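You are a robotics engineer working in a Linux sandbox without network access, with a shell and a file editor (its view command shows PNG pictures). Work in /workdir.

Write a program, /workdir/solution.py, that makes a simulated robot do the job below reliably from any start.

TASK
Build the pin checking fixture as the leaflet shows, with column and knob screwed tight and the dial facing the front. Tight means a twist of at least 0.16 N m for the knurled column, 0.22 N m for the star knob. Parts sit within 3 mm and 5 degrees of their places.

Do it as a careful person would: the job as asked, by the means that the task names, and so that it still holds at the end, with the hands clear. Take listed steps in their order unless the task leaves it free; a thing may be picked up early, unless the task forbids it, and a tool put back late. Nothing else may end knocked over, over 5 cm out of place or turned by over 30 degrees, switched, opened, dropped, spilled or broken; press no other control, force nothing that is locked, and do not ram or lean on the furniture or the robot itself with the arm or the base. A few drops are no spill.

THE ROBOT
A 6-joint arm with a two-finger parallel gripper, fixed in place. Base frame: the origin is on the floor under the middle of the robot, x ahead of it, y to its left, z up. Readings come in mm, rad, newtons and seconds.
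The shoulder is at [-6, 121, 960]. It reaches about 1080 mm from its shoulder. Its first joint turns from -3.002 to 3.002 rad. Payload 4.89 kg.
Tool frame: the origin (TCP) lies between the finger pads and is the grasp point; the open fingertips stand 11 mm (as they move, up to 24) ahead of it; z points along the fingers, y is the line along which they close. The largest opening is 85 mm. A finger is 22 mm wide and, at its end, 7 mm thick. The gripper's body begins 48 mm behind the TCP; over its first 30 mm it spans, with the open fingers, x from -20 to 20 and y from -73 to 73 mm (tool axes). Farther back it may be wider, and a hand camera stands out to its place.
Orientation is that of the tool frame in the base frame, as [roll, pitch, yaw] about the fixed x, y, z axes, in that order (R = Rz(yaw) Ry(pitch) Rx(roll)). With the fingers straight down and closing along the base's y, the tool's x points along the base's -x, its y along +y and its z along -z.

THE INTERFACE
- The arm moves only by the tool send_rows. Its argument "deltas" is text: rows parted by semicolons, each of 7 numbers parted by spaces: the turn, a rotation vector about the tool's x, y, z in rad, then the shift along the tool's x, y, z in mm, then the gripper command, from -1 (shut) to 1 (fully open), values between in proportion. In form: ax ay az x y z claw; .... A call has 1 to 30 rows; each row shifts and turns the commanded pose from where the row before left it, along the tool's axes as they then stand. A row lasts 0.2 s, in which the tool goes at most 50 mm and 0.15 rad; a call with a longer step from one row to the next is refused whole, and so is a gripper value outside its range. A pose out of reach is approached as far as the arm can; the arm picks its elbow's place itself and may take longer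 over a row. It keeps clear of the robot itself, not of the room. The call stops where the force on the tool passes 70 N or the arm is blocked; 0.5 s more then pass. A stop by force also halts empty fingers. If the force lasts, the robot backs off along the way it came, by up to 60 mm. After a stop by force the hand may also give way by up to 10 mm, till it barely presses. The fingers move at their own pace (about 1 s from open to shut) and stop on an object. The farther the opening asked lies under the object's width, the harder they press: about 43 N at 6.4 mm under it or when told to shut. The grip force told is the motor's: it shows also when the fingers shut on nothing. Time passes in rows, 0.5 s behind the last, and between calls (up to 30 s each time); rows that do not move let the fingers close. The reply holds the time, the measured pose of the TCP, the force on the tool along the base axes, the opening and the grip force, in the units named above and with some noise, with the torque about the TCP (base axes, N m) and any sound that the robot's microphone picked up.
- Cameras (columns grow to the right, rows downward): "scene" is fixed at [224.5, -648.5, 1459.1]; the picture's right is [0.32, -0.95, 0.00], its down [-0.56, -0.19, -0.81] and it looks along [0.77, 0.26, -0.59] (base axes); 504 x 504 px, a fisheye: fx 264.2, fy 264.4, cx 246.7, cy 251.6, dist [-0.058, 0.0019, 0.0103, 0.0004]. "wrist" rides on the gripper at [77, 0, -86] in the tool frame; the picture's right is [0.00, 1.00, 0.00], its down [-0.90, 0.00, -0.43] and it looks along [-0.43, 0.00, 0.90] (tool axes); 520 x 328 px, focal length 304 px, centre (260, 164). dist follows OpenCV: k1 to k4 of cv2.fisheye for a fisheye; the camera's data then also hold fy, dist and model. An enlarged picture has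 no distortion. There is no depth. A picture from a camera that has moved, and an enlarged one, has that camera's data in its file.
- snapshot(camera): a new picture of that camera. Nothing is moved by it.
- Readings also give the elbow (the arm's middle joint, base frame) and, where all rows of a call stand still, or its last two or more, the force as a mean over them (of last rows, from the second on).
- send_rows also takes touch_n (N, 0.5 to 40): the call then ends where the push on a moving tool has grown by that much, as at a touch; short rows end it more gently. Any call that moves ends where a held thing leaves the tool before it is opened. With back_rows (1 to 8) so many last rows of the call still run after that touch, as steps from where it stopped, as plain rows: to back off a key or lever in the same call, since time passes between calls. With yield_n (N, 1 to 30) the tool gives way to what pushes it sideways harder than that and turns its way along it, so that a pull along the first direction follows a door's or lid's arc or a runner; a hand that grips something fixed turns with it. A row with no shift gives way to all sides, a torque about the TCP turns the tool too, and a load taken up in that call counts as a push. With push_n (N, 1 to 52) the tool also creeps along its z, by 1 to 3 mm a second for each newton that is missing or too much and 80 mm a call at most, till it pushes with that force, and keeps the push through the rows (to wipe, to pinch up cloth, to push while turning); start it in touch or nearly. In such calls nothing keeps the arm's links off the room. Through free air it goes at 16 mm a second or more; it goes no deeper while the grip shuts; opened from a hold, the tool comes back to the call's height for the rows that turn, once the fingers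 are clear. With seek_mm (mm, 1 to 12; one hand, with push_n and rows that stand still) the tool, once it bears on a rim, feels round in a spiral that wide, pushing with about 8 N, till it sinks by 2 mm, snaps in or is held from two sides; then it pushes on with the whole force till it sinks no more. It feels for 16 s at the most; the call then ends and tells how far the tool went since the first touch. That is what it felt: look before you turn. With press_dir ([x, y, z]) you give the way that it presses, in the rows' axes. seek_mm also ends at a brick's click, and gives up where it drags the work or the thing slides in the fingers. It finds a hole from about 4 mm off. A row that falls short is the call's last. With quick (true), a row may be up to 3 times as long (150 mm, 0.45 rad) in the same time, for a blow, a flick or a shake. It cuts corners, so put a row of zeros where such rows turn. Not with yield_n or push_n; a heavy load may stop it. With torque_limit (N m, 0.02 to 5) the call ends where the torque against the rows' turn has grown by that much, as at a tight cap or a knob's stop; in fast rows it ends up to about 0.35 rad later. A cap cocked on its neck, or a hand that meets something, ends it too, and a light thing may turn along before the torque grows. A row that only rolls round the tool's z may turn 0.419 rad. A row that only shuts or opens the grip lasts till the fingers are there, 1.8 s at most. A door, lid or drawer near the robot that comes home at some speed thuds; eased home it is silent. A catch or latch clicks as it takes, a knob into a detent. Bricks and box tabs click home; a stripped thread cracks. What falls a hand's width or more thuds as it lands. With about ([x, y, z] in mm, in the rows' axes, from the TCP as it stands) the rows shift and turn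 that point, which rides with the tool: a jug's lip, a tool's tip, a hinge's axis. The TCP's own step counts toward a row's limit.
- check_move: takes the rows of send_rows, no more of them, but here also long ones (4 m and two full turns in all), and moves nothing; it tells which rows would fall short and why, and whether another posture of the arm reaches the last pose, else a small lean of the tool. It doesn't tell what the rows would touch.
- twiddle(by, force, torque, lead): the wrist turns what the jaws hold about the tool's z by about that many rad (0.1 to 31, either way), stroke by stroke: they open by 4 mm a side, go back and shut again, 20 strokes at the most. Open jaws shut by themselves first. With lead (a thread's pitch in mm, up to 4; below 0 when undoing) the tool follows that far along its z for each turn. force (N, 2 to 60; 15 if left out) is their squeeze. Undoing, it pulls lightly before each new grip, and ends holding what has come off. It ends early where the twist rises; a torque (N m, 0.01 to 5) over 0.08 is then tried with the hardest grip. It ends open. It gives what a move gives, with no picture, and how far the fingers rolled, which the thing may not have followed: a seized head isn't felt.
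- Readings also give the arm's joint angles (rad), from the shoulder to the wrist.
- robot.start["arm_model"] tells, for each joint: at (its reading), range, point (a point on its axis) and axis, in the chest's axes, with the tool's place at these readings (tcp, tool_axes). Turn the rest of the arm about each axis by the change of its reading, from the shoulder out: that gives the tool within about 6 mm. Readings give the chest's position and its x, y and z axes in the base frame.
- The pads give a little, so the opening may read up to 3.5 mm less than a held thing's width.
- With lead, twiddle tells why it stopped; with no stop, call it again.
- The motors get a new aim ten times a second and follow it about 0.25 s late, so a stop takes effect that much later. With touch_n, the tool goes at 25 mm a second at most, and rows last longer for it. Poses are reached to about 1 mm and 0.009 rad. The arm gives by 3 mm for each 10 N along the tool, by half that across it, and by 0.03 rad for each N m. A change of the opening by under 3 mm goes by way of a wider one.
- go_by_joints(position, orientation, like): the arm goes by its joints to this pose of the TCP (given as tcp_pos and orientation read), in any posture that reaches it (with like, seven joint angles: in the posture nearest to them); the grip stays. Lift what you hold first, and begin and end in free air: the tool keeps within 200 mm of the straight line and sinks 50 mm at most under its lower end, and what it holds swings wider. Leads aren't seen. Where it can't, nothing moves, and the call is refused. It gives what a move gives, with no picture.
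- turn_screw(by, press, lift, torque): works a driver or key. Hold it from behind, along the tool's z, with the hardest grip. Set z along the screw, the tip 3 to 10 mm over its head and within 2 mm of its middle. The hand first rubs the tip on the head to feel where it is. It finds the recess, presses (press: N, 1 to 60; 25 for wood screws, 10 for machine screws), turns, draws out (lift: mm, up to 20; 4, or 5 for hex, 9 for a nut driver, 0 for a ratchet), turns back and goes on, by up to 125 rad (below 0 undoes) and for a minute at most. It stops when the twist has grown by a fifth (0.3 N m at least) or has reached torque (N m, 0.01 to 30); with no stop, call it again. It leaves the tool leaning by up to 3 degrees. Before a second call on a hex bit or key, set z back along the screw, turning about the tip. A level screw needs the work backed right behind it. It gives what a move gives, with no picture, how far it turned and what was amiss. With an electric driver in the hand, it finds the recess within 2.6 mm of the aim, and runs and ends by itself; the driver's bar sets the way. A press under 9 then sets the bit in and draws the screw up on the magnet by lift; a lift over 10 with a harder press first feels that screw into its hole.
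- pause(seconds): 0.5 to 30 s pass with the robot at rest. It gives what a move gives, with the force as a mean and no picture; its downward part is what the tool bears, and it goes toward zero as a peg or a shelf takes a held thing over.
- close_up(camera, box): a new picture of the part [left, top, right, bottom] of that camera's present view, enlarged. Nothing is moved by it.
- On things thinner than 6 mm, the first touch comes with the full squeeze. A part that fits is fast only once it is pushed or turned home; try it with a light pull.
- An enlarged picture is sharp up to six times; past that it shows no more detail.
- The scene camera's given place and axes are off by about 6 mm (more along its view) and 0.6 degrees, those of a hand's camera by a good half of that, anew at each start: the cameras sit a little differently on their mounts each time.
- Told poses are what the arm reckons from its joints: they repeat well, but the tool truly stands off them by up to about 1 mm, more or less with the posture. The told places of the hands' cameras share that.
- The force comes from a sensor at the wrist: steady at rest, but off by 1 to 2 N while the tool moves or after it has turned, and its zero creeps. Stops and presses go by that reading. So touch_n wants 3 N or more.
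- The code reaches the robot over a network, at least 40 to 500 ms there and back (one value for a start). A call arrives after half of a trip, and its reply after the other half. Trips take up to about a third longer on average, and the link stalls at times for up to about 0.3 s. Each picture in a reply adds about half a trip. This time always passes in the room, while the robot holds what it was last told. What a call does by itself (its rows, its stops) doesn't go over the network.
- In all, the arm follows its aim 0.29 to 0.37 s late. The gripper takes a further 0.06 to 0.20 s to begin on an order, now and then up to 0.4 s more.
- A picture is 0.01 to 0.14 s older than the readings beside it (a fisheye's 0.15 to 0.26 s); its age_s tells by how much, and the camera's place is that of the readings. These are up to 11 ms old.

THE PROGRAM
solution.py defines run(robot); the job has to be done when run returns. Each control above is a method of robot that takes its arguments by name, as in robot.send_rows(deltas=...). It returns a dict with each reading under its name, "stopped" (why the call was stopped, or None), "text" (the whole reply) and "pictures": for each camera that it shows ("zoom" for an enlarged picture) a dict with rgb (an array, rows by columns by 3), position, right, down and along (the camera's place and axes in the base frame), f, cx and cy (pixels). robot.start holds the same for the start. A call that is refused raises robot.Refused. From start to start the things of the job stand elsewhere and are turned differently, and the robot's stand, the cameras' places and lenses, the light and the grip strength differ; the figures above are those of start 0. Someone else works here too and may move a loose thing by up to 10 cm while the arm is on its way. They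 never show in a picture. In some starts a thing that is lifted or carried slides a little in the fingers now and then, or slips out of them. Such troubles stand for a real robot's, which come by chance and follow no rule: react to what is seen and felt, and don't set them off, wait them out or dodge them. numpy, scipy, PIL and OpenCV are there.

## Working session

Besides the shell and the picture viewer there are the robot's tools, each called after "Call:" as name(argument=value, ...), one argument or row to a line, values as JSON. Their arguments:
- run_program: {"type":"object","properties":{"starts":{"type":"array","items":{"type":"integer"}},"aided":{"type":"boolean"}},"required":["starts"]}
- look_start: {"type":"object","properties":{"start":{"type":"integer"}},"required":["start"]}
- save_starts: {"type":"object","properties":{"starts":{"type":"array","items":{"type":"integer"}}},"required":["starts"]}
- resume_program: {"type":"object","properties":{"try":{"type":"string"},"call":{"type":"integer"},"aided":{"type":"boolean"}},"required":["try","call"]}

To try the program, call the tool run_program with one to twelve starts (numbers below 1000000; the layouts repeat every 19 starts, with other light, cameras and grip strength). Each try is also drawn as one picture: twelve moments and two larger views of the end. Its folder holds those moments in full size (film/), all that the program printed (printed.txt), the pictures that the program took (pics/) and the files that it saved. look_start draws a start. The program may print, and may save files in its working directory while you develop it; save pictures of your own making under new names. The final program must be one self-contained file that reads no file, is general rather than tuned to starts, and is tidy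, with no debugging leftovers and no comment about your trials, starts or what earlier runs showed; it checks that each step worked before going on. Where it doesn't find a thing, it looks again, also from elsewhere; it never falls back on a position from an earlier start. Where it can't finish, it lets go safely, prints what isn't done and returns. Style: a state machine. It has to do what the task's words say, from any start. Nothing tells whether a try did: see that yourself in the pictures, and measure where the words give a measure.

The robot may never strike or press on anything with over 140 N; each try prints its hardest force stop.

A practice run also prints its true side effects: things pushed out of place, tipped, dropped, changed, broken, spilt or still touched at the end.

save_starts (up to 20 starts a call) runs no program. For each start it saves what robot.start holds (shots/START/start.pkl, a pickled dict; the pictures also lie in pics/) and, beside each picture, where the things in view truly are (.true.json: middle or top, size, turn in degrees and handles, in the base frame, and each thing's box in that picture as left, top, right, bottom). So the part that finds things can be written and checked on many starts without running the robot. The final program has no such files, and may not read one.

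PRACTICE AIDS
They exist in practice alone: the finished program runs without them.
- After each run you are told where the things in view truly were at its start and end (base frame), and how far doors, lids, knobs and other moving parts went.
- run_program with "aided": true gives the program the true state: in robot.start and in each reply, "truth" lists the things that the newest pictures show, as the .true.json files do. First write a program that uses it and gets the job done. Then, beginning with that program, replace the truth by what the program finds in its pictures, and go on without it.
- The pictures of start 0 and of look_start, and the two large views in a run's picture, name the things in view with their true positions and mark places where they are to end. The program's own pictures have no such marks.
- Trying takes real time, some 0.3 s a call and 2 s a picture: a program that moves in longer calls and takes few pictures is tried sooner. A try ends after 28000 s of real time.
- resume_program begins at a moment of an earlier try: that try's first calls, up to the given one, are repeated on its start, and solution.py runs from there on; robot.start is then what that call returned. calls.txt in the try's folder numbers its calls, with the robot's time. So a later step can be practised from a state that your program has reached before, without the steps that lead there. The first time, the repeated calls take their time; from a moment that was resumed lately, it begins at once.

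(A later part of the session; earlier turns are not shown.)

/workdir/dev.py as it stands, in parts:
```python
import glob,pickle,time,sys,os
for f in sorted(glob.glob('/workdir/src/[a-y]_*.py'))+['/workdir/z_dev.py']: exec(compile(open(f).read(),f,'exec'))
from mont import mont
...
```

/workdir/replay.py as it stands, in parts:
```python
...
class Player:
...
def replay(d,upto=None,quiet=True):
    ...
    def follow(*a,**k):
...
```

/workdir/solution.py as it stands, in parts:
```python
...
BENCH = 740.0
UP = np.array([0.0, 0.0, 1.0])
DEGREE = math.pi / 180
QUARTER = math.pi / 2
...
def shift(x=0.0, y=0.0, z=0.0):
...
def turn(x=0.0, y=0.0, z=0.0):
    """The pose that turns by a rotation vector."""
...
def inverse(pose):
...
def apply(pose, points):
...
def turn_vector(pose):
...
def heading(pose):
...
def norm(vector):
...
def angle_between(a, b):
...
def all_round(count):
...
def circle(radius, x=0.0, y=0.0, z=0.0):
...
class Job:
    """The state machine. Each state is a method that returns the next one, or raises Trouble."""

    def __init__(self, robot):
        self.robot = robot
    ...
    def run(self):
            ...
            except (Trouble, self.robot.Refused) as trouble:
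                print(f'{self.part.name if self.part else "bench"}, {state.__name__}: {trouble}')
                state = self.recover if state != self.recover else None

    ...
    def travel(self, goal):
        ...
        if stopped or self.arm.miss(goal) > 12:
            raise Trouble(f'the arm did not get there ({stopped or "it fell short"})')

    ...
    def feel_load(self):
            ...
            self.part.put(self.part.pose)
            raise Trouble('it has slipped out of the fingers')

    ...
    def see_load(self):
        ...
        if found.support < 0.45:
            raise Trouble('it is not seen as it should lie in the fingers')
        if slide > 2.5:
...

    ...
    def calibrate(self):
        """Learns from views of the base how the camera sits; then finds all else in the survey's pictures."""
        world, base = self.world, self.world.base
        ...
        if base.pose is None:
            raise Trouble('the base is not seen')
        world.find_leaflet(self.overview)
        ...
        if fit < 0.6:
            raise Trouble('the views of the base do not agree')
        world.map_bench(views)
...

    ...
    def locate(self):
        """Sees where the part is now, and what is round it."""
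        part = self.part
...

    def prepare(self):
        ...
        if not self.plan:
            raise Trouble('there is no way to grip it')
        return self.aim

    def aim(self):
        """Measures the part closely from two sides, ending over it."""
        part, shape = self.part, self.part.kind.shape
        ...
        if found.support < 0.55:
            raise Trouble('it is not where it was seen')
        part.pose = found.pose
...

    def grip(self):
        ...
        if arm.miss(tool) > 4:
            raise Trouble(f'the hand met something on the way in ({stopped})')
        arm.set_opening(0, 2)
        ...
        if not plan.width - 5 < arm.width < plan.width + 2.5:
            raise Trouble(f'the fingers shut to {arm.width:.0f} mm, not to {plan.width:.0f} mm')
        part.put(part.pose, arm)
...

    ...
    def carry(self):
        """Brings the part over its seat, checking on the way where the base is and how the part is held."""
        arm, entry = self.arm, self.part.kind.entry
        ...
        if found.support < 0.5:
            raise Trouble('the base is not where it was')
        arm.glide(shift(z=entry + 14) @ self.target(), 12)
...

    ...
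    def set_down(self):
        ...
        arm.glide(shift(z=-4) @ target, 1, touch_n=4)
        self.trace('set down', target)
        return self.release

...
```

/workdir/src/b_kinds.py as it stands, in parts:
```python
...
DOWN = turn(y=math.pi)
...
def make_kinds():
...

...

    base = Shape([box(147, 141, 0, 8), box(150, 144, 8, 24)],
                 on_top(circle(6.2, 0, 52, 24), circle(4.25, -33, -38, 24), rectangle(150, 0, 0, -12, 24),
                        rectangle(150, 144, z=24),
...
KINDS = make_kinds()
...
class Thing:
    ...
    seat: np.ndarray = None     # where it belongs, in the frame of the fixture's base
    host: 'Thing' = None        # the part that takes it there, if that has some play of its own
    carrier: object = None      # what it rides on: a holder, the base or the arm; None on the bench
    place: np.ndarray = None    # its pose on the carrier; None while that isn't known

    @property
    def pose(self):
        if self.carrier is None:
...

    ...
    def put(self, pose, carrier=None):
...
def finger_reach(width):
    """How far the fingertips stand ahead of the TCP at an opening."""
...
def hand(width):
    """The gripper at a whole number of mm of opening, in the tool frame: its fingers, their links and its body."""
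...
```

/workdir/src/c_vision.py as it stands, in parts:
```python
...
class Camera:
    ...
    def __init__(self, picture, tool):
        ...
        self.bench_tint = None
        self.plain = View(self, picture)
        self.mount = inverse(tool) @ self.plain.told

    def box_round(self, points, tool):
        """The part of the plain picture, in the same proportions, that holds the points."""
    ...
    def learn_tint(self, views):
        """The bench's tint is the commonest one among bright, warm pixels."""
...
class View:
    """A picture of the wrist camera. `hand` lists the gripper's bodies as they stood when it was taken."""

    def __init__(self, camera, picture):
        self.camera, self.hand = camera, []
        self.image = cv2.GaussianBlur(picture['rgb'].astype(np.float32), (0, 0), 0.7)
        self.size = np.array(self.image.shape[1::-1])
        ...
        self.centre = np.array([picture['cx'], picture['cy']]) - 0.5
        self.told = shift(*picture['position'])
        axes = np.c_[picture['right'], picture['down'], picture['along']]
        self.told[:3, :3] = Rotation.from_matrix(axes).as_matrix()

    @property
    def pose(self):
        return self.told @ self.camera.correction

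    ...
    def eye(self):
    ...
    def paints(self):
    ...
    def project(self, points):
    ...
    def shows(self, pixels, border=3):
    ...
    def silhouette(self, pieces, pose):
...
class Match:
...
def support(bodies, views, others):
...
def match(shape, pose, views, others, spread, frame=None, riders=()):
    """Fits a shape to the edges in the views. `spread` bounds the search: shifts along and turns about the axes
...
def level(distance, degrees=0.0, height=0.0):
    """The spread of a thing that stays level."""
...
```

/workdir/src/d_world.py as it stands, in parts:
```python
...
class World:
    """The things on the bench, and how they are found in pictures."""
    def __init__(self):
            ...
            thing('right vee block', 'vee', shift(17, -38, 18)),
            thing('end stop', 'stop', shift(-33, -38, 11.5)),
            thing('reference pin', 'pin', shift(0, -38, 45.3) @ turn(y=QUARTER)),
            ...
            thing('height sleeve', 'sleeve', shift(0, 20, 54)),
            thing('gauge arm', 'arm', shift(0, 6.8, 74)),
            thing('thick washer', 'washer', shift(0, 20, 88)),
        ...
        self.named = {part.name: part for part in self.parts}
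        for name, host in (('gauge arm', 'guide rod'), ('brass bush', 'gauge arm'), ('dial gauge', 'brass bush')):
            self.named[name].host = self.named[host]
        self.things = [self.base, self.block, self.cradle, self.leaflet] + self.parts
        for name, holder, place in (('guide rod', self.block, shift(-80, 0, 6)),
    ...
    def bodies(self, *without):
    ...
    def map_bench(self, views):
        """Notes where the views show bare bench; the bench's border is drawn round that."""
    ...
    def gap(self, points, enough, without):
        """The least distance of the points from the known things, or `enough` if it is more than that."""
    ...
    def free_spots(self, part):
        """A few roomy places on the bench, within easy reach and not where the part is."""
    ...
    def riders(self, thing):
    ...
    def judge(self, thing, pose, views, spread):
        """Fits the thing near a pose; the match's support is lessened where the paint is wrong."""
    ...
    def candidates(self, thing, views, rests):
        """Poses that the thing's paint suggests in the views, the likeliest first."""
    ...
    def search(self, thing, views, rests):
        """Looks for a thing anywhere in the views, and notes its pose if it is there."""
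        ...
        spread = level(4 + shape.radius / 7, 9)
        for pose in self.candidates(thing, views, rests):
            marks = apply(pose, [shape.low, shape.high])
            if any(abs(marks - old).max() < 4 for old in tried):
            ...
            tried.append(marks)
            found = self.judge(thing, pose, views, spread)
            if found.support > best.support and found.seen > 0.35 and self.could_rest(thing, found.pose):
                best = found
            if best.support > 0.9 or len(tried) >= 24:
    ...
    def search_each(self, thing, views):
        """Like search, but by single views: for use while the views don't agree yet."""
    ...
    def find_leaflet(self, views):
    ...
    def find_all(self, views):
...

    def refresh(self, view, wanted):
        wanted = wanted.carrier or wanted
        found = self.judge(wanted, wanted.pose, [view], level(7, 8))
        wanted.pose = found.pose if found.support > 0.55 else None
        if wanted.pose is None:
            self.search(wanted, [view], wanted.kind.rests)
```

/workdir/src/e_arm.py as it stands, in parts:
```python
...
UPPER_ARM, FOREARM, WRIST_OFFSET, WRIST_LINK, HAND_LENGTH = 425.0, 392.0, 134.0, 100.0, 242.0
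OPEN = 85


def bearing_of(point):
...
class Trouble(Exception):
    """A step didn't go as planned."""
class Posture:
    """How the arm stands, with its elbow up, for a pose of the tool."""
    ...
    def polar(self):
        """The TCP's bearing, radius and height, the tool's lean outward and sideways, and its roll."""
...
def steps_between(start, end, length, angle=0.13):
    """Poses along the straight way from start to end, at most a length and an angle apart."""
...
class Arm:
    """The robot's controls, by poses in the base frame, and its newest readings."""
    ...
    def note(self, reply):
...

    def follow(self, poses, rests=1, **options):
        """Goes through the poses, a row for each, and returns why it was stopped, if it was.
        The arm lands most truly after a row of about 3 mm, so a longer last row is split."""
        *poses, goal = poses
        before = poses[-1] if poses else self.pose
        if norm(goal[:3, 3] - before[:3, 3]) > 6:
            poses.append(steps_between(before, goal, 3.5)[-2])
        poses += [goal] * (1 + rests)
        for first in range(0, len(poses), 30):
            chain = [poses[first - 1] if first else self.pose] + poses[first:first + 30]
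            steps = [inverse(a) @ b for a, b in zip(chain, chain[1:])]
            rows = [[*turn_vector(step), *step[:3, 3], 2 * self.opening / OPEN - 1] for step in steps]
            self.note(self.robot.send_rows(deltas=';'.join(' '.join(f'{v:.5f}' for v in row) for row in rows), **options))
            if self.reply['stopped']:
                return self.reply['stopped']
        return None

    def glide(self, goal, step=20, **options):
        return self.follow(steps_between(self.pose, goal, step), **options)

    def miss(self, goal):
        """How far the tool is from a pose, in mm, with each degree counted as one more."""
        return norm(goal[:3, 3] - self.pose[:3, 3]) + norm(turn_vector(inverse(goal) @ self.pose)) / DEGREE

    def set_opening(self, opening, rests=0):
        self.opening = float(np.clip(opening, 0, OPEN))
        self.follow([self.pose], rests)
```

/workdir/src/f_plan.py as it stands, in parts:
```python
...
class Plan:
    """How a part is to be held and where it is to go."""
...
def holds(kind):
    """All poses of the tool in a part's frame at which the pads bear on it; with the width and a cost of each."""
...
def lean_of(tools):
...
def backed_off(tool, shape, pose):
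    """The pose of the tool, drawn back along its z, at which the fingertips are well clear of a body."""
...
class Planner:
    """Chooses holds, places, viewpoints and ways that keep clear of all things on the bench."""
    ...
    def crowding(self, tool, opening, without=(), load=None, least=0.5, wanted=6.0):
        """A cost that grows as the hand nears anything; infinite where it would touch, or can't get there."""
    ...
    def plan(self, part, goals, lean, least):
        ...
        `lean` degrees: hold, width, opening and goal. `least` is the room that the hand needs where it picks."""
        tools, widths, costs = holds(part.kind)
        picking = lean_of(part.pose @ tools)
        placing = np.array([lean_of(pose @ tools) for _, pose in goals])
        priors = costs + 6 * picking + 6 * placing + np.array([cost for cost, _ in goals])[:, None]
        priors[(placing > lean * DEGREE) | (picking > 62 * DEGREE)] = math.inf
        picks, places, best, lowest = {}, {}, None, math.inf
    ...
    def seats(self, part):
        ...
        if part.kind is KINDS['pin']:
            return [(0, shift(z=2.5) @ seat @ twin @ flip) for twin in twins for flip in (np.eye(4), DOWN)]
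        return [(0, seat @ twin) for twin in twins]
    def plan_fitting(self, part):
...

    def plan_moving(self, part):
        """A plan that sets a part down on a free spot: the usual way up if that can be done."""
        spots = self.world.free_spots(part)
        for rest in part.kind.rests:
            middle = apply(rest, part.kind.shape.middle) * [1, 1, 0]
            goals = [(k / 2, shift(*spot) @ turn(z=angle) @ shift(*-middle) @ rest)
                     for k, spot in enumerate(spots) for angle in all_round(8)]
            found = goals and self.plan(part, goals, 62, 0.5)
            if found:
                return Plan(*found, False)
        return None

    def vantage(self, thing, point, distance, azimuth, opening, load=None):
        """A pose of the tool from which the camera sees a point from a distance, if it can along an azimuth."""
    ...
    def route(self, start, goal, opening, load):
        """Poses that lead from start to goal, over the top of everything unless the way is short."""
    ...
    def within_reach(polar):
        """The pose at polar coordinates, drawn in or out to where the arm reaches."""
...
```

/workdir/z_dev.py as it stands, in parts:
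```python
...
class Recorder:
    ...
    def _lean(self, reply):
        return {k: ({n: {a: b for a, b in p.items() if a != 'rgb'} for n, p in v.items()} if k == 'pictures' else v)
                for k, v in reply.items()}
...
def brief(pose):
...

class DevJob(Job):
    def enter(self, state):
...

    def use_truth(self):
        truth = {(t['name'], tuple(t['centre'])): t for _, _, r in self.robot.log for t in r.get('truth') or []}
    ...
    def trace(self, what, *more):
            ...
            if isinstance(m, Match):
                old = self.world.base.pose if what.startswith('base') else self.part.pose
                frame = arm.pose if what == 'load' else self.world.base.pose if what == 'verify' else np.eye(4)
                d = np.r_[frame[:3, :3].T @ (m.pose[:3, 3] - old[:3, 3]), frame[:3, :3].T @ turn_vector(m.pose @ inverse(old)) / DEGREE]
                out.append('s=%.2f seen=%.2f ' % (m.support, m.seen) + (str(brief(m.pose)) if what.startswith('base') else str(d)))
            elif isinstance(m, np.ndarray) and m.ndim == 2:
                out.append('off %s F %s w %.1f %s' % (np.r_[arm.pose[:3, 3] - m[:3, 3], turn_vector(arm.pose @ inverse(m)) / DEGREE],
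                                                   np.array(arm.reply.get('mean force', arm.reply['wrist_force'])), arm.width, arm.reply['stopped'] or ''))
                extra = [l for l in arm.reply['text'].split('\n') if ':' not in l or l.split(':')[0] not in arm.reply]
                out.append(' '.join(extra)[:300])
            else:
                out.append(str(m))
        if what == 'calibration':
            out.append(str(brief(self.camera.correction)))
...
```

```bash
cd /workdir
python - <<'EOF'
import re
p='/workdir/src/e_arm.py'; s=open(p).read()
a=s.index("    def follow(self, poses")
s=s[:a]+'''    def follow(self, poses, rests=1, **options):
        """Goes through the poses, a row for each, and returns why it was stopped, if it was.
        The robot rounds each row's numbers, so the next row makes up for that."""
        aim, rows = self.pose, []
        for pose in poses + poses[-1:] * rests:
            step = inverse(aim) @ pose
            vector, way = turn_vector(step).round(3), step[:3, 3].round(1)
            aim = aim @ shift(*way) @ turn(*vector)
            rows.append(' '.join(f'{value:.3f}' for value in (*vector, *way, 2 * self.opening / OPEN - 1)))
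        for first in range(0, len(rows), 30):
            if self.note(self.robot.send_rows(deltas=';'.join(rows[first:first + 30]), **options))['stopped']:
                break
        return self.reply['stopped']

    def glide(self, goal, pace=20, tip=(0, 0, 0), **options):
        """Goes straight to a pose, at `pace` mm a row. The arm moves in whole mm and in whole least turns along
        the base's axes; of such moves, that one is taken which brings the tool's point `tip` nearest its place."""
        vector = np.round(turn_vector(goal @ inverse(self.pose)) / LEAST_TURN) * LEAST_TURN
        turned = shift(*self.pose[:3, 3]) @ turn(*vector) @ shift(*-self.pose[:3, 3]) @ self.pose
        end = shift(*np.round(apply(goal, tip) - apply(turned, tip))) @ turned
        return self.follow(steps_between(self.pose, end, pace), **options)

    def move_by(self, way, pace, **options):
        return self.glide(shift(*way) @ self.pose, pace, **options)

    def miss(self, goal):
        """How far the tool is from a pose, in mm, with each degree counted as one more."""
        return norm(goal[:3, 3] - self.pose[:3, 3]) + norm(turn_vector(inverse(goal) @ self.pose)) / DEGREE

    def set_opening(self, opening, rests=0):
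        self.opening = float(np.clip(opening, 0, OPEN))
        self.follow([self.pose], rests)
'''
s=s.replace("OPEN = 85\n","OPEN = 85\nLEAST_TURN = 0.009\n")
open(p,'w').write(s)

p='/workdir/src/c_vision.py'; s=open(p).read()
s=s.replace('''        self.plain = View(self, picture)
        self.mount = inverse(tool) @ self.plain.told
''','''        told = shift(*picture['position'])
        told[:3, :3] = Rotation.from_matrix(np.c_[picture['right'], picture['down'], picture['along']]).as_matrix()
        self.mount = inverse(tool) @ told
        self.plain = View(self, picture, tool, OPEN)
''')
s=s.replace('''    """A picture of the wrist camera. `hand` lists the gripper's bodies as they stood when it was taken."""

    def __init__(self, camera, picture):
        self.camera, self.hand = camera, []
''','''    """A picture of the wrist camera, taken at a pose of the tool and an opening of the fingers."""

    def __init__(self, camera, picture, tool, opening):
        self.camera, self.tool = camera, tool
        self.hand = [(shape, tool) for shape in hand(round(opening))[:2]]
''')
s=s.replace('''        self.told = shift(*picture['position'])
        axes = np.c_[picture['right'], picture['down'], picture['along']]
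        self.told[:3, :3] = Rotation.from_matrix(axes).as_matrix()
''','')
s=s.replace("return self.told @ self.camera.correction","return self.tool @ self.camera.mount @ self.camera.correction")
open(p,'w').write(s)

p='/workdir/src/b_kinds.py'; s=open(p).read()
s=s.replace("circle(4.25, -33, -38, 24)","circle(4.25, -32.5, -38, 24)")
s=s.replace('''    host: 'Thing' = None        # the part that takes it there, if that has some play of its own
''','''    host: 'Thing' = None        # the part that takes it there, if that has some play of its own
    mouth: tuple = None         # the point of the host at which it goes on or in
''')
s=s.replace('''    place: np.ndarray = None    # its pose on the carrier; None while that isn't known
''','''    place: np.ndarray = None    # its pose on the carrier; None while that isn't known
    last_seen: np.ndarray = None    # its pose before it went missing
    false_leads: list = field(default_factory=list)    # points at which a close look didn't find it
''')
s=s.replace('''    @property
    def body(self):''','''    def lose(self):
        self.last_seen = self.pose
        self.put(None)

    @property
    def body(self):''')
open(p,'w').write(s)

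p='/workdir/src/f_plan.py'; s=open(p).read()
s=s.replace('''        tools, widths, costs = holds(part.kind)
        picking = lean_of(part.pose @ tools)
        placing = np.array([lean_of(pose @ tools) for _, pose in goals])
        priors = costs + 6 * picking + 6 * placing + np.array([cost for cost, _ in goals])[:, None]
''','''        tools, widths, costs = holds(part.kind)
        picking = lean_of(part.pose @ tools)
        placing = np.array([lean_of(pose @ tools) for _, pose in goals])
        priors = costs + 6 * picking + 12 * placing + np.array([cost for cost, _ in goals])[:, None]
''')
s=s.replace('''    def plan_moving(self, part):
        """A plan that sets a part down on a free spot: the usual way up if that can be done."""
        spots = self.world.free_spots(part)
        for rest in part.kind.rests:
            middle = apply(rest, part.kind.shape.middle) * [1, 1, 0]
            goals = [(k / 2, shift(*spot) @ turn(z=angle) @ shift(*-middle) @ rest)
                     for k, spot in enumerate(spots) for angle in all_round(8)]
            found = goals and self.plan(part, goals, 62, 0.5)
            if found:
                return Plan(*found, False)
        return None
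''','''    def free_places(self, part):
        """For each way in which a part can rest, the usual one first: its (cost, pose) goals on free spots."""
        spots = self.world.free_spots(part)
        for rest in part.kind.rests if spots else ():
            middle = apply(rest, part.kind.shape.middle) * [1, 1, 0]
            yield [(k / 2, shift(*spot) @ turn(z=angle) @ shift(*-middle) @ rest)
                   for k, spot in enumerate(spots) for angle in all_round(8)]

    def plan_moving(self, part):
        for goals in self.free_places(part):
            found = self.plan(part, goals, 62, 0.5)
            if found:
                return Plan(*found, False)
        return None

    def plan_putting_away(self, part, width):
        """A plan that sets the held part down on a free spot."""
        hold, spins = inverse(part.place), [turn(z=angle) for angle in all_round(1 if part.kind.sides else 24)]
        for goals in self.free_places(part):
            choices = [(cost + 12 * lean_of(pose @ spin @ hold), pose @ spin) for cost, pose in goals for spin in spins]
            for _, goal in sorted(choices, key=lambda choice: choice[0])[:48]:
                if lean_of(goal @ hold) < 70 * DEGREE and self.crowding(shift(z=3) @ goal @ hold, width + 7, [part]) < math.inf:
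                    return Plan(hold, width, width + 7, goal, False)
        return None
''')
s=s.replace("return [(0, shift(z=2.5) @ seat @ twin @ flip)","return [(0, shift(z=2.5) @ seat @ twin @ flip)")
open(p,'w').write(s)

p='/workdir/src/d_world.py'; s=open(p).read()
s=s.replace("shift(-33, -38, 11.5)","shift(-32.5, -38, 11.5)")
s=s.replace('''        for name, host in (('gauge arm', 'guide rod'), ('brass bush', 'gauge arm'), ('dial gauge', 'brass bush')):
            self.named[name].host = self.named[host]
''','''        for name, host, mouth in (('gauge arm', 'guide rod', (0, 0, 85)), ('brass bush', 'gauge arm', (0, -45, 14)),
                                  ('dial gauge', 'brass bush', (0, 0, 22))):
            self.named[name].host, self.named[name].mouth = self.named[host], mouth
''')
s=s.replace('''        for pose in self.candidates(thing, views, rests):
''','''        for pose in [thing.last_seen] * (thing.last_seen is not None) + self.candidates(thing, views, rests):
''')
s=s.replace('''            found = self.judge(thing, pose, views, spread)
            if found.support > best.support and''','''            found = self.judge(thing, pose, views, spread)
            found.support -= 0.2 * sum(norm(apply(found.pose, shape.middle) - lead) < 8 for lead in thing.false_leads)
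            if found.support > best.support and''')
a=s.index("    def refresh(self")
s=s[:a]+'''    def refresh(self, view, wanted):
        """Follows up the things that have been moved, and looks for those that are missing."""
        for thing in self.things:
            if thing.carrier is not None or thing is self.leaflet:
                continue
            if thing.pose is not None:
                if not view.shows(view.project(thing.middle), 20):
                    continue
                found = self.judge(thing, thing.pose, [view], level(4, 5))
                if found.support > 0.55 or found.seen < 0.5:
                    if thing is wanted and found.support > 0.55:
                        thing.pose = found.pose
                    continue
                gone = thing is wanted or view.paints['bare'][view.silhouette(thing.kind.shape.pieces, thing.pose)].mean() > 0.4
                if not gone:
                    continue
                thing.lose()
            self.search(thing, [view], thing.kind.rests if thing is wanted else thing.kind.rests[:1])

    def neighbours(self, part):
        """The (gap, part) pairs of the other loose parts within a hand's room of a part, the nearest first."""
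        cloud = apply(part.pose, part.kind.shape.cloud)
        gaps = [(other.kind.shape.gap(apply(inverse(other.pose), cloud), 40), other) for other in self.parts
                if other is not part and other.carrier is None and other.pose is not None]
        return sorted((pair for pair in gaps if pair[0] < 40), key=lambda pair: pair[0])

    def play(self, part):
        """The level shift by which the part's host stands off its own seat, where the two meet."""
        if not part.host:
            return np.zeros(3)
        return (apply(part.host.pose, part.mouth) - apply(self.base.pose @ part.host.seat, part.mouth)) * [1, 1, 0]

    def misfit(self, part, pose):
        """How far a pose is from the part's seat, in mm and in degrees."""
        offset = inverse(self.base.pose @ part.seat) @ pose
        angle = math.acos(min(1.0, abs(offset[2, 2]) if part.kind is KINDS['pin'] else offset[2, 2]))
        if part.kind.sides in (1, 2):
            angle = math.hypot(angle, wrap(heading(offset) * part.kind.sides) / part.kind.sides)
        return norm(apply(offset, part.kind.shape.middle) - part.kind.shape.middle), angle / DEGREE

    def measure(self, part, views):
        """Fits a part that was left in the fixture; where it was left, or stuck higher up."""
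        best = Match(part.pose)
        spread = (2.5, 2.5, 3.5, 0.04, 0.04, 0.55 if part.kind.sides == 6 else 0.1)
        for height in range(0, int(part.kind.entry) + 4, 6):
            found = match(part.kind.shape, shift(z=height) @ part.pose, views, self.bodies(part), spread)
            if found.support > best.support + 0.1 * bool(height):
                best = found
            if best.support > 0.7:
                break
        return best
'''
open(p,'w').write(s)
EOF
cat > src/g_job.py <<'EOF'


# ---------------------------------------------------------------- the job

STATIONS = [(450, -10, -10), (450, 420, -10), (570, 420, 5), (720, 420, 14), (720, -10, 14), (570, -10, 5)]
TILES = [[0, 0, 325, 205], [195, 0, 520, 205]]
LOOKOUTS = [(x, y, BENCH) for x, side in ((400, 1), (650, -1), (900, 1)) for y in (-220, 150, 520)[::side]]
PROBES = [np.array([x, y, 0]) for x in range(-2, 3) for y in range(-2, 3) if abs(x * y) < 4]
PITCH = 1.25
PATIENCE = 8    # how often a state may be entered for the same part


class Job:
    """The state machine. Each state is a method that returns the next one, or raises Trouble."""

    def __init__(self, robot):
        self.robot = robot
        self.arm = Arm(robot)
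        self.camera = Camera(robot.start['pictures']['wrist'], self.arm.pose)
        self.world = World()
        self.planner = Planner(self.world, self.camera)
        self.overview = []
        self.part = self.plan = self.first_look = None
        self.calibrated = False
        self.shaken = False     # whether something has fallen since the fixture was last inspected
        self.visits = collections.Counter()

    def run(self):
        state = self.survey
        while state:
            self.visits[state.__name__, self.part] += 1
            if self.visits[state.__name__, self.part] > PATIENCE:
                state = self.finish
            try:
                state = state()
            except (Trouble, self.robot.Refused) as trouble:
                print(f'{self.part.name if self.part else "bench"}, {state.__name__}: {trouble}')
                state = None if state == self.finish else self.recover

    # ---- moving and looking

    def travel(self, goal):
        stopped = self.arm.follow(self.planner.route(self.arm.pose, goal, self.arm.opening, self.load))
        if stopped or self.arm.miss(goal) > 12:
            raise Trouble(f'the arm did not get there ({stopped or "it fell short"})')

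    def picture(self, box=None):
        if box is None:
            picture = self.robot.snapshot(camera='wrist')['pictures']['wrist']
        else:
            picture = self.robot.close_up(camera='wrist', box=box)['pictures']['zoom']
        return View(self.camera, picture, self.arm.pose, self.arm.width)

    def close_up(self, *things):
        points = np.vstack([apply(thing.pose, thing.kind.shape.points) for thing in things])
        return self.picture(self.camera.box_round(points, self.arm.pose))

    def face(self, thing, distance, azimuth, point=None):
        point = thing.middle if point is None else point
        self.travel(self.planner.vantage(thing, point, distance, azimuth, self.arm.opening, self.load))

    def sight_base(self, views, spread):
        found = self.world.fit(self.world.base, views, spread)
        self.trace('base', found)
        if found.support < 0.5:
            self.world.base.lose()
            raise Trouble('the base is not where it was')
        self.world.base.pose = found.pose

    # ---- the part in the hand

    @property
    def load(self):
        return self.part if self.part and self.part.carrier is self.arm else None

    @property
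    def holding(self):
        return self.arm.width > self.plan.width - 5

    @property
    def pads(self):
        """The frame between the pads, in the tool's."""
        return shift(z=finger_reach(self.plan.width) - 8)

    def fit_load(self, view, place, along, across, degrees):
        """Fits the held part near a place in the hand: somewhat farther along the fingers, across them, or turned."""
        spread = (across, 0.5, along, 0.008, degrees * DEGREE, 0.01)
        return match(self.part.kind.shape, self.arm.pose @ place, [view], self.world.bodies(self.part), spread,
                     self.arm.pose @ self.pads)

    def check_load(self):
        """Checks that the part is still held, and follows it up if it has slid in the fingers."""
        if not self.holding:
            raise Trouble('it has slipped out of the fingers')
        view = self.close_up(self.part)
        still = self.fit_load(view, self.first_look, 0.3, 0.3, 0.3)
        self.trace('load', still)
        slid = max((self.fit_load(view, self.first_look, *spread) for spread in ((5, 1.5, 3), (12, 5, 15))),
                   key=lambda found: found.support)
        self.trace('load', slid)
        if max(still.support, slid.support) < 0.45:
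            raise Trouble('it is not seen as it should lie in the fingers')
        if slid.support > still.support + 0.1:
            look = inverse(self.arm.pose) @ slid.pose
            self.part.place, self.first_look = look @ inverse(self.first_look) @ self.part.place, look

    def target(self):
        """The pose of the tool at which the held part is at its goal."""
        goal = self.plan.goal
        if self.plan.fitting:
            goal = shift(*self.world.play(self.part)) @ self.world.base.pose @ goal
        return goal @ inverse(self.part.place)

    def height_to_go(self):
        return self.arm.height - self.target()[2, 3]

    def hover(self, height):
        """Brings the lower end of the held part to a height straight above its goal."""
        target, points = self.target(), apply(self.part.place, self.part.kind.shape.points)
        heights = apply(target, points)[:, 2]
        tip = points[heights < heights.min() + 0.5].mean(0)
        for _ in range(2):
            self.arm.glide(shift(z=height) @ target, 4, tip)
        self.trace('hover', target)

    def insert(self, enough):
        """Lowers the held part to within `enough` of its seat. Where it catches, it is tried a little to each side."""
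        arm = self.arm
        self.hover(min(self.part.kind.entry + 3, self.height_to_go() + 1))
        lowest, spots = math.inf, []
        for force in [5] * 22 + [8] * 10:
            arm.move_by((0, 0, -self.height_to_go() - 3), 0.8, touch_n=force)
            self.trace('touch', self.target())
            if not self.holding:
                raise Trouble('it has slipped out of the fingers')
            height = self.height_to_go()
            if height < enough:
                return
            if height < lowest - 1.5 or not spots:
                lowest, spots = height, self.spots_to_try(height < self.part.kind.entry - 4)
            spot = spots.pop(0)
            arm.move_by((0, 0, max(spot[2] - arm.height, 1)), 3)
            arm.move_by((spot - arm.pose[:3, 3]) * [1, 1, 0], 3)
        raise Trouble('it does not go in')

    def spots_to_try(self, engaged):
        """Places for the TCP just above and beside where it is: first toward the seat, the way it is pushed,
        and along the pads, where the hold is least well known."""
        arm = self.arm
        lead = np.array(arm.reply['wrist_force']) / 6 if engaged else self.target()[:3, 3] - arm.pose[:3, 3]
        lead = np.clip(lead, -1, 1) * [1, 1, 0]
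        probes = [probe for probe in PROBES if 0 < norm(probe) < (1.5 if engaged else 3)]
        probes.sort(key=lambda probe: norm(probe - lead) + 0.5 * abs((probe - lead) @ arm.pose[:3, 1]))
        return [arm.pose[:3, 3] + probe + 2 * UP for probe in probes]

    def let_go(self):
        arm, part = self.arm, self.part
        part.put(part.pose)
        arm.set_opening(max(self.plan.width + 7, arm.width), 2)
        clear = backed_off(arm.pose, part.kind.shape, part.pose)
        arm.glide(arm.pose @ shift(z=-12), 4)
        arm.glide(clear, 15)
        arm.set_opening(OPEN)

    # ---- states

    def survey(self):
        """Looks over the whole bench."""
        self.arm.set_opening(OPEN)
        self.overview = []
        for x, y, tilt in STATIONS:
            self.travel(shift(x, y, BENCH + 370) @ turn(y=-tilt * DEGREE) @ DOWN)
            self.overview += [self.picture(tile) for tile in TILES]
        self.camera.learn_tint(self.overview)
        self.world.map_bench(self.overview)
        return self.calibrate

    def calibrate(self):
        """Learns from views of the base how the camera sits; then finds all else in the survey's pictures."""
        world, base = self.world, self.world.base
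        world.search_each(base, self.overview)
        if base.pose is None:
            raise Trouble('the base is not seen')
        world.find_leaflet(self.overview)
        views = []
        for height, rolls in ((215, (-2.1, 0, 2.1)), (135, (2.1, 0, -2.1))):
            for roll in rolls:
                over = shift(*base.middle[:2], BENCH + height) @ DOWN
                self.travel(self.planner.within_reach(np.r_[Posture(over).polar[:5], roll]))
                views.append(self.close_up(base))
        fit = calibrate(self.camera, base, views, [])
        self.trace('calibration', fit)
        if fit < 0.6:
            self.camera.correction = np.eye(4)
            raise Trouble('the views of the base do not agree')
        self.calibrated = True
        world.map_bench(views)
        world.find_all(self.overview)
        return self.choose

    def choose(self):
        """Takes up the leaflet's next part."""
        world = self.world
        if world.base.pose is None:
            return self.hunt
        left = [part for part in world.parts if part.carrier is not world.base]
        if self.shaken or not left:
            return self.inspect
        self.part = left[0]
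        return self.locate if self.part.pose is not None else self.hunt

    def hunt(self):
        """Looks for the base or the part, whichever is missing: round where it was, then all over the bench."""
        world = self.world
        thing = world.base if world.base.pose is None else self.part.carrier or self.part
        turned = self.visits['hunt', self.part] - 1
        looks = [(point, 0.7 * turned * (-1) ** turned) for point in LOOKOUTS]
        if thing.last_seen is not None:
            looks = [((*thing.last_seen[:2, 3], BENCH), angle + turned) for angle in (0, 2, -2)] + looks
        for point, angle in looks:
            self.face(None, 340, bearing_of(point) + angle, point)
            world.refresh(self.picture(), thing)
            if thing.pose is not None:
                return self.choose
        raise Trouble(f'the {thing.name} is not found')

    def locate(self):
        """Sees where the part is now, and what is round it."""
        part = self.part
        self.face(part, 330, bearing_of(part.middle))
        self.world.refresh(self.picture(), part.carrier or part)
        return self.prepare if part.pose is not None and self.world.base.pose is not None else self.choose

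    def prepare(self):
        """Plans to fit the part; or first to move it to a better place, or to move a part that is in its way."""
        part, planner = self.part, self.planner
        near = self.world.neighbours(part)
        in_the_way = [other for gap, other in near if gap < 3 and other.middle[2] > part.middle[2] + 5
                      and apply(other.pose, other.kind.shape.points)[:, 2].min() > BENCH + 5]
        self.plan = None if in_the_way else planner.plan_fitting(part) or planner.plan_moving(part)
        for other in in_the_way or [other for _, other in near]:
            if not self.plan:
                self.part, self.plan = other, planner.plan_moving(other)
        if not self.plan:
            raise Trouble('there is no way to grip it')
        return self.aim

    def aim(self):
        """Measures the part closely from two sides, ending over it."""
        part, shape = self.part, self.part.kind.shape
        over = backed_off(part.pose @ self.plan.hold, shape, part.pose)
        self.face(part, 190 + shape.radius, heading(over @ DOWN) + math.copysign(QUARTER, Posture(over).roll))
        views = [self.close_up(part)]
        self.travel(over)
        views.append(self.close_up(part))
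        found = self.world.fit(part, views, level(4, 6, 1.5))
        self.trace('aim', found)
        if min(support([(shape, found.pose)], [view], self.world.bodies(part))[0] for view in views) < 0.5:
            part.false_leads.append(part.middle)
            part.lose()
            raise Trouble('it is not where it was seen')
        part.pose = found.pose
        return self.grip

    def grip(self):
        arm, part, plan = self.arm, self.part, self.plan
        tool = part.pose @ plan.hold
        arm.set_opening(plan.opening, 2)
        arm.glide(backed_off(tool, part.kind.shape, part.pose) @ shift(z=25))
        stopped = arm.glide(tool, 3, touch_n=7)
        if arm.miss(tool) > 4:
            raise Trouble(f'the hand met something on the way in ({stopped})')
        arm.set_opening(0, 2)
        self.trace('grip', tool)
        if not plan.width - 5 < arm.width < plan.width + 2.5:
            raise Trouble(f'the fingers shut to {arm.width:.0f} mm, not to {plan.width:.0f} mm')
        offset = inverse(arm.pose @ self.pads) @ tool @ self.pads
        squared = shift(offset[0, 3], 0, offset[2, 3]) @ turn(y=turn_vector(offset)[1])
        place = self.pads @ squared @ inverse(plan.hold @ self.pads)
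        found = self.fit_load(self.close_up(part), place, 0.3, 3, 1)
        self.trace('load', found)
        if found.support < 0.45:
            raise Trouble('it is not seen as it should lie in the fingers')
        self.first_look = inverse(arm.pose) @ found.pose
        part.put(found.pose if norm(self.first_look[:3, 3] - place[:3, 3]) > 1.5 else arm.pose @ place, arm)
        return self.lift

    def lift(self):
        """Lifts the part clear; or, if it is in its place already and only sits amiss, goes on to set it right."""
        arm, part, plan = self.arm, self.part, self.plan
        offset = part.pose[:3, 3] - (self.world.base.pose @ part.seat)[:3, 3]
        engaged = norm(offset[:2]) < 4 and offset[2] < part.kind.entry - 4
        if engaged and plan.fitting:
            return self.screw if part.kind.torque else self.seat
        arm.move_by((0, 0, 26 + engaged * part.kind.entry), 4)
        if not self.holding:
            raise Trouble('it has slipped out of the fingers')
        return self.carry if plan.fitting else self.set_down

    def carry(self):
        """Brings the part over its seat, checking on the way where the base is and how the part is held."""
        entry = self.part.kind.entry
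        lowest = apply(self.world.base.pose @ self.plan.goal, self.part.kind.shape.points)[:, 2].min()
        high = shift(z=max(entry + 30, BENCH + 135 - lowest)) @ self.target()
        self.travel(self.planner.within_reach(Posture(high).polar))
        self.sight_base([self.picture()], level(4, 2, 0.3))
        self.arm.glide(shift(z=entry + 16) @ self.target(), 10)
        self.check_load()
        self.sight_base([self.picture()], level(1.2, 0.6, 0.3))
        return self.screw if self.part.kind.torque else self.seat

    def seat(self):
        self.insert(3)
        self.check_load()
        return self.release if self.height_to_go() < 3.5 else self.seat

    def screw(self):
        arm, kind = self.arm, self.part.kind
        if self.height_to_go() > kind.entry - 4:
            self.insert(kind.entry - 4)
        self.part.put(self.world.base.pose @ self.plan.goal)
        for _ in range(5):
            arm.note(self.robot.twiddle(by=31, lead=PITCH, torque=kind.torque))
            self.trace('twiddle', self.world.base.pose @ self.plan.goal @ self.plan.hold)
            if arm.reply['stopped']:
                break
        return self.release

    def release(self):
        self.let_go()
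        return self.verify

    def set_down(self):
        arm = self.arm
        self.travel(shift(z=60) @ self.target())
        self.check_load()
        arm.glide(shift(z=8) @ self.target(), 4, touch_n=7)
        arm.move_by((0, 0, -self.height_to_go() - 12), 0.8, touch_n=4)
        self.trace('set down', self.target())
        self.part.put(self.plan.goal if self.holding else self.part.pose)
        self.let_go()
        return self.choose

    def judge_fit(self, part, views):
        """Notes how a part sits in the fixture. If it sits amiss, it counts as loose again."""
        found = self.world.measure(part, views)
        distance, degrees = self.world.misfit(part, found.pose)
        self.trace('verify', found, part, 'misfit %.1f mm %.1f deg' % (distance, degrees))
        if found.support < 0.45 and found.seen > 0.25:
            print(f'{part.name}: it is not seen in its place')
            part.lose()
        elif distance > 2.6 or degrees > 3.8:
            print(f'{part.name}: it sits {distance:.1f} mm and {degrees:.1f} degrees off its place')
            part.put(found.pose)
        else:
            part.put(found.pose, self.world.base)

    def verify(self):
        """Checks from two sides that the part sits in its seat."""
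        world, part = self.world, self.part
        part.put(shift(*world.play(part)) @ world.base.pose @ self.plan.goal, world.base)
        views, azimuth = [], heading(self.arm.pose @ DOWN)
        for offset in (0, math.copysign(QUARTER, Posture(self.arm.pose).roll)):
            self.face(part, 200, azimuth + offset)
            views.append(self.close_up(part, world.base))
        self.sight_base(views, level(1.5, 1, 1))
        for thing in [world.named['gauge arm']] * (part.kind is KINDS['knob']) + [part]:
            self.judge_fit(thing, views)
        return self.choose

    def inspect(self):
        """Checks all fitted parts from three sides."""
        world, views = self.world, []
        for angle in (-1.9, 0, 1.9):
            self.face(None, 260, bearing_of(world.base.middle) + angle, world.base.middle + 45 * UP)
            views.append(self.close_up(world.base, *world.riders(world.base)))
        self.sight_base(views, level(3, 2, 1))
        for part in world.riders(world.base):
            self.judge_fit(part, views)
        self.shaken = False
        return self.finish if len(world.riders(world.base)) == len(world.parts) else self.choose

    def recover(self):
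        """Gets the hand free and empty, so that the step can be begun anew."""
        arm, part = self.arm, self.part
        if self.load and not self.holding:
            part.lose()
            self.shaken = True
        if self.load:
            arm.move_by((0, 0, max(BENCH + 190 - arm.height, 0)), 4, touch_n=20)
            self.plan = self.planner.plan_putting_away(part, self.plan.width) or self.plan
            return self.finish if self.plan.fitting else self.set_down
        arm.set_opening(max(arm.opening, arm.width + 7), 2)
        if arm.height < BENCH + 190:
            arm.glide(arm.pose @ shift(z=-60), 5, touch_n=20)
        arm.set_opening(OPEN)
        return self.choose if self.calibrated else self.survey

    def finish(self):
        """Leaves the hand empty and clear, and tells what is left undone."""
        arm, world = self.arm, self.world
        left = [part.name for part in world.parts if part.carrier is not world.base]
        print('Not done: ' + ', '.join(left) if left else 'The fixture is built.')
        if self.load and self.holding:
            for spot in world.free_spots(self.part)[:1]:
                self.travel(shift(*(spot - arm.pose[:3, 3]) * [1, 1, 0]) @ arm.pose)
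            arm.move_by((0, 0, BENCH - arm.height), 2, touch_n=5)
            self.let_go()
        self.travel(self.planner.within_reach(Posture(shift(z=max(BENCH + 300 - arm.height, 0)) @ arm.pose).polar))
        return None


def run(robot):
    Job(robot).run()
EOF
python - <<'EOF'
p='/workdir/z_dev.py'; s=open(p).read()
a=s.index("class DevJob"); b=s.index("    def use_truth")
s=s[:a]+'''STATES = 'survey calibrate choose hunt locate prepare aim grip lift carry seat screw release set_down verify inspect recover finish'.split()


class DevJob(Job):
    def __init__(self, robot):
        super().__init__(robot)
        for name in STATES:
            self.wrap(name, getattr(self, name))

    def wrap(self, name, state):
        def wrapped():
            return self.enter(state)
        wrapped.__name__ = name
        setattr(self, name, wrapped)

    def enter(self, state):
        print('>>', state.__name__, self.part.name if self.part else '', 'call', len(self.robot.log) - 1, 't=%.0f' % self.arm.reply['time'])
        if state.__name__ == 'release':
            self.at_release = self.arm.pose, self.part.place if self.load else None
        result = state()
        if state.__name__ == 'verify' and self.at_release[1] is not None and self.part.pose is not None:
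            tool, place = self.at_release
            true = inverse(tool) @ self.part.pose
            print('   IN-HAND error (tool frame)', true[:3, 3] - place[:3, 3], 'tilt %.1f' % (angle_between(true[:3, 2], place[:3, 2]) / DEGREE))
        if state.__name__ == 'calibrate':
            self.use_truth()
        if state.__name__ == 'prepare':
            p = self.plan
            print('   plan', self.part.name, 'FIT' if p.fitting else 'MOVE', 'w', p.width, 'open', p.opening, 'lean pick %.0f' % (lean_of(self.part.pose @ p.hold) / DEGREE),
                  'tips', apply(p.hold, [0, 0, finger_reach(p.width)]).round(1), 'goal', brief(p.goal).round(0))
        return result

'''+s[b:]
s=s.replace('''                old = self.world.base.pose if what.startswith('base') else self.part.pose
''','''                part = next((t for t in more if isinstance(t, Thing)), self.part)
                old = self.world.base.pose if what == 'base' else part.pose
''')
s=s.replace('''            else:
                out.append(str(m))''','''            else:
                out.append(m.name if isinstance(m, Thing) else str(m))''')
s=s.replace("out.append(' '.join(extra)[:300])","out.append(' '.join(extra)[:300] if what == 'twiddle' else '')")
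s=s.replace("arm.reply['stopped'] or ''))","(arm.reply['stopped'] or '').split('; the comm')[0].replace('the force on the tool changed by as much as was asked', 'touch')))")
s=s.replace("str(brief(m.pose)) if what.startswith('base')","str(brief(m.pose)[[0, 1, 2, 5]]) if what == 'base'")
open(p,'w').write(s)
EOF
cat > build.sh <<'EOF'
#!/bin/bash
# ./build.sh [dev]
cd /workdir
if [ "$1" = dev ]; then cat src/[a-y]_*.py z_dev.py > solution.py; else cat src/[a-y]_*.py | grep -v 'self\.trace(' > solution.py; fi
python -c "import ast;ast.parse(open('solution.py').read())"
EOF
cat > tr.sh <<'EOF'
#!/bin/bash
grep -v -E '^>> (choose|locate|prepare|lift|aim|release|grip|seat|screw|carry)' /workdir/runs/$1/trace.txt | cut -c1-${2:-200}
EOF
chmod +x tr.sh; ./build.sh dev; OMP_NUM_THREADS=1 python -c "
from replay import *
j=replay('runs/015_start6',34,False)"
```

```text
>> survey  call 0 t=0
>> calibrate  call 19 t=26
   calibration 0.9805458784103394 [-0.49  2.82 -3.08 -0.4   0.05  0.02]
   WRONG leaflet None [892.0, 15.0, 873.0]
   WRONG knurled column None [739.0, 190.0, 783.0]
>> choose  call 31 t=56
>> locate left vee block call 31 t=56
left vee block, locate: the arm did not get there (it fell short)
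>> recover left vee block call 32 t=73
STOP at 33 send_rows
```

Call:
run_program(
  starts=[6],
  aided=true,
)

```text
start 6: the program ran to its end; ended at 2630 s after 1248 calls; force stops 0; side effects: none; picture: runs/017_start6/film.png
truly, at the start (base frame, mm): fixture base middle [594.0, 110.0, 759.0], turned -90.0 degrees; vee block middle [485.0, 22.0, 753.0], turned -86.0 degrees; vee block middle [468.0, 77.0, 753.0], turned 19.0 degrees; reference pin middle [524.0, 377.0, 763.0], turned -18.0 degrees; end stop middle [561.0, 209.0, 764.0], turned -26.0 degrees; guide rod middle [641.0, -59.0, 788.0], turned -93.0 degrees; height sleeve middle [755.0, 117.0, 750.0], turned -156.0 degrees; gauge arm middle [434.0, -77.0, 747.0], turned -157.0 degrees; thick washer middle [721.0, 39.0, 744.0], turned -54.0 degrees; brass bush middle [633.0, -292.0, 751.0], turned 110.0 degrees; dial gauge middle [723.0, -85.0, 750.0], turned 1.0 degrees; knurled column middle [739.0, 190.0, 783.0], turned 142.0 degrees; star knob middle [724.0, 279.0, 752.0], turned 87.0 degrees; pin cradle middle [524.0, 377.0, 750.0], turned -108.0 degrees; leaflet middle [892.0, 15.0, 873.0], turned -91.0 degrees; parts block middle [636.0, -138.0, 767.0], turned -93.0 degrees
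truly, at the end (base frame, mm): fixture base middle [594.0, 110.0, 759.0], turned -90.0 degrees; vee block middle [556.0, 93.0, 771.0], turned -90.0 degrees; vee block middle [556.0, 127.0, 771.0], turned 90.0 degrees; reference pin middle [556.0, 111.0, 785.0], turned 180.0 degrees; guide rod middle [646.0, 110.0, 790.0], turned -76.0 degrees; height sleeve middle [614.0, 110.0, 804.0], turned -127.0 degrees; gauge arm middle [481.0, -280.0, 747.0], turned 180.0 degrees; brass bush middle [633.0, -292.0, 751.0], turned 110.0 degrees; dial gauge middle [723.0, -85.0, 750.0], turned 1.0 degrees; knurled column middle [614.0, 110.0, 808.0], turned -89.0 degrees; blue plug middle [625.0, -377.0, 747.0], turned -90.0 degrees; parts block middle [636.0, -138.0, 767.0], turned -93.0 degrees
```

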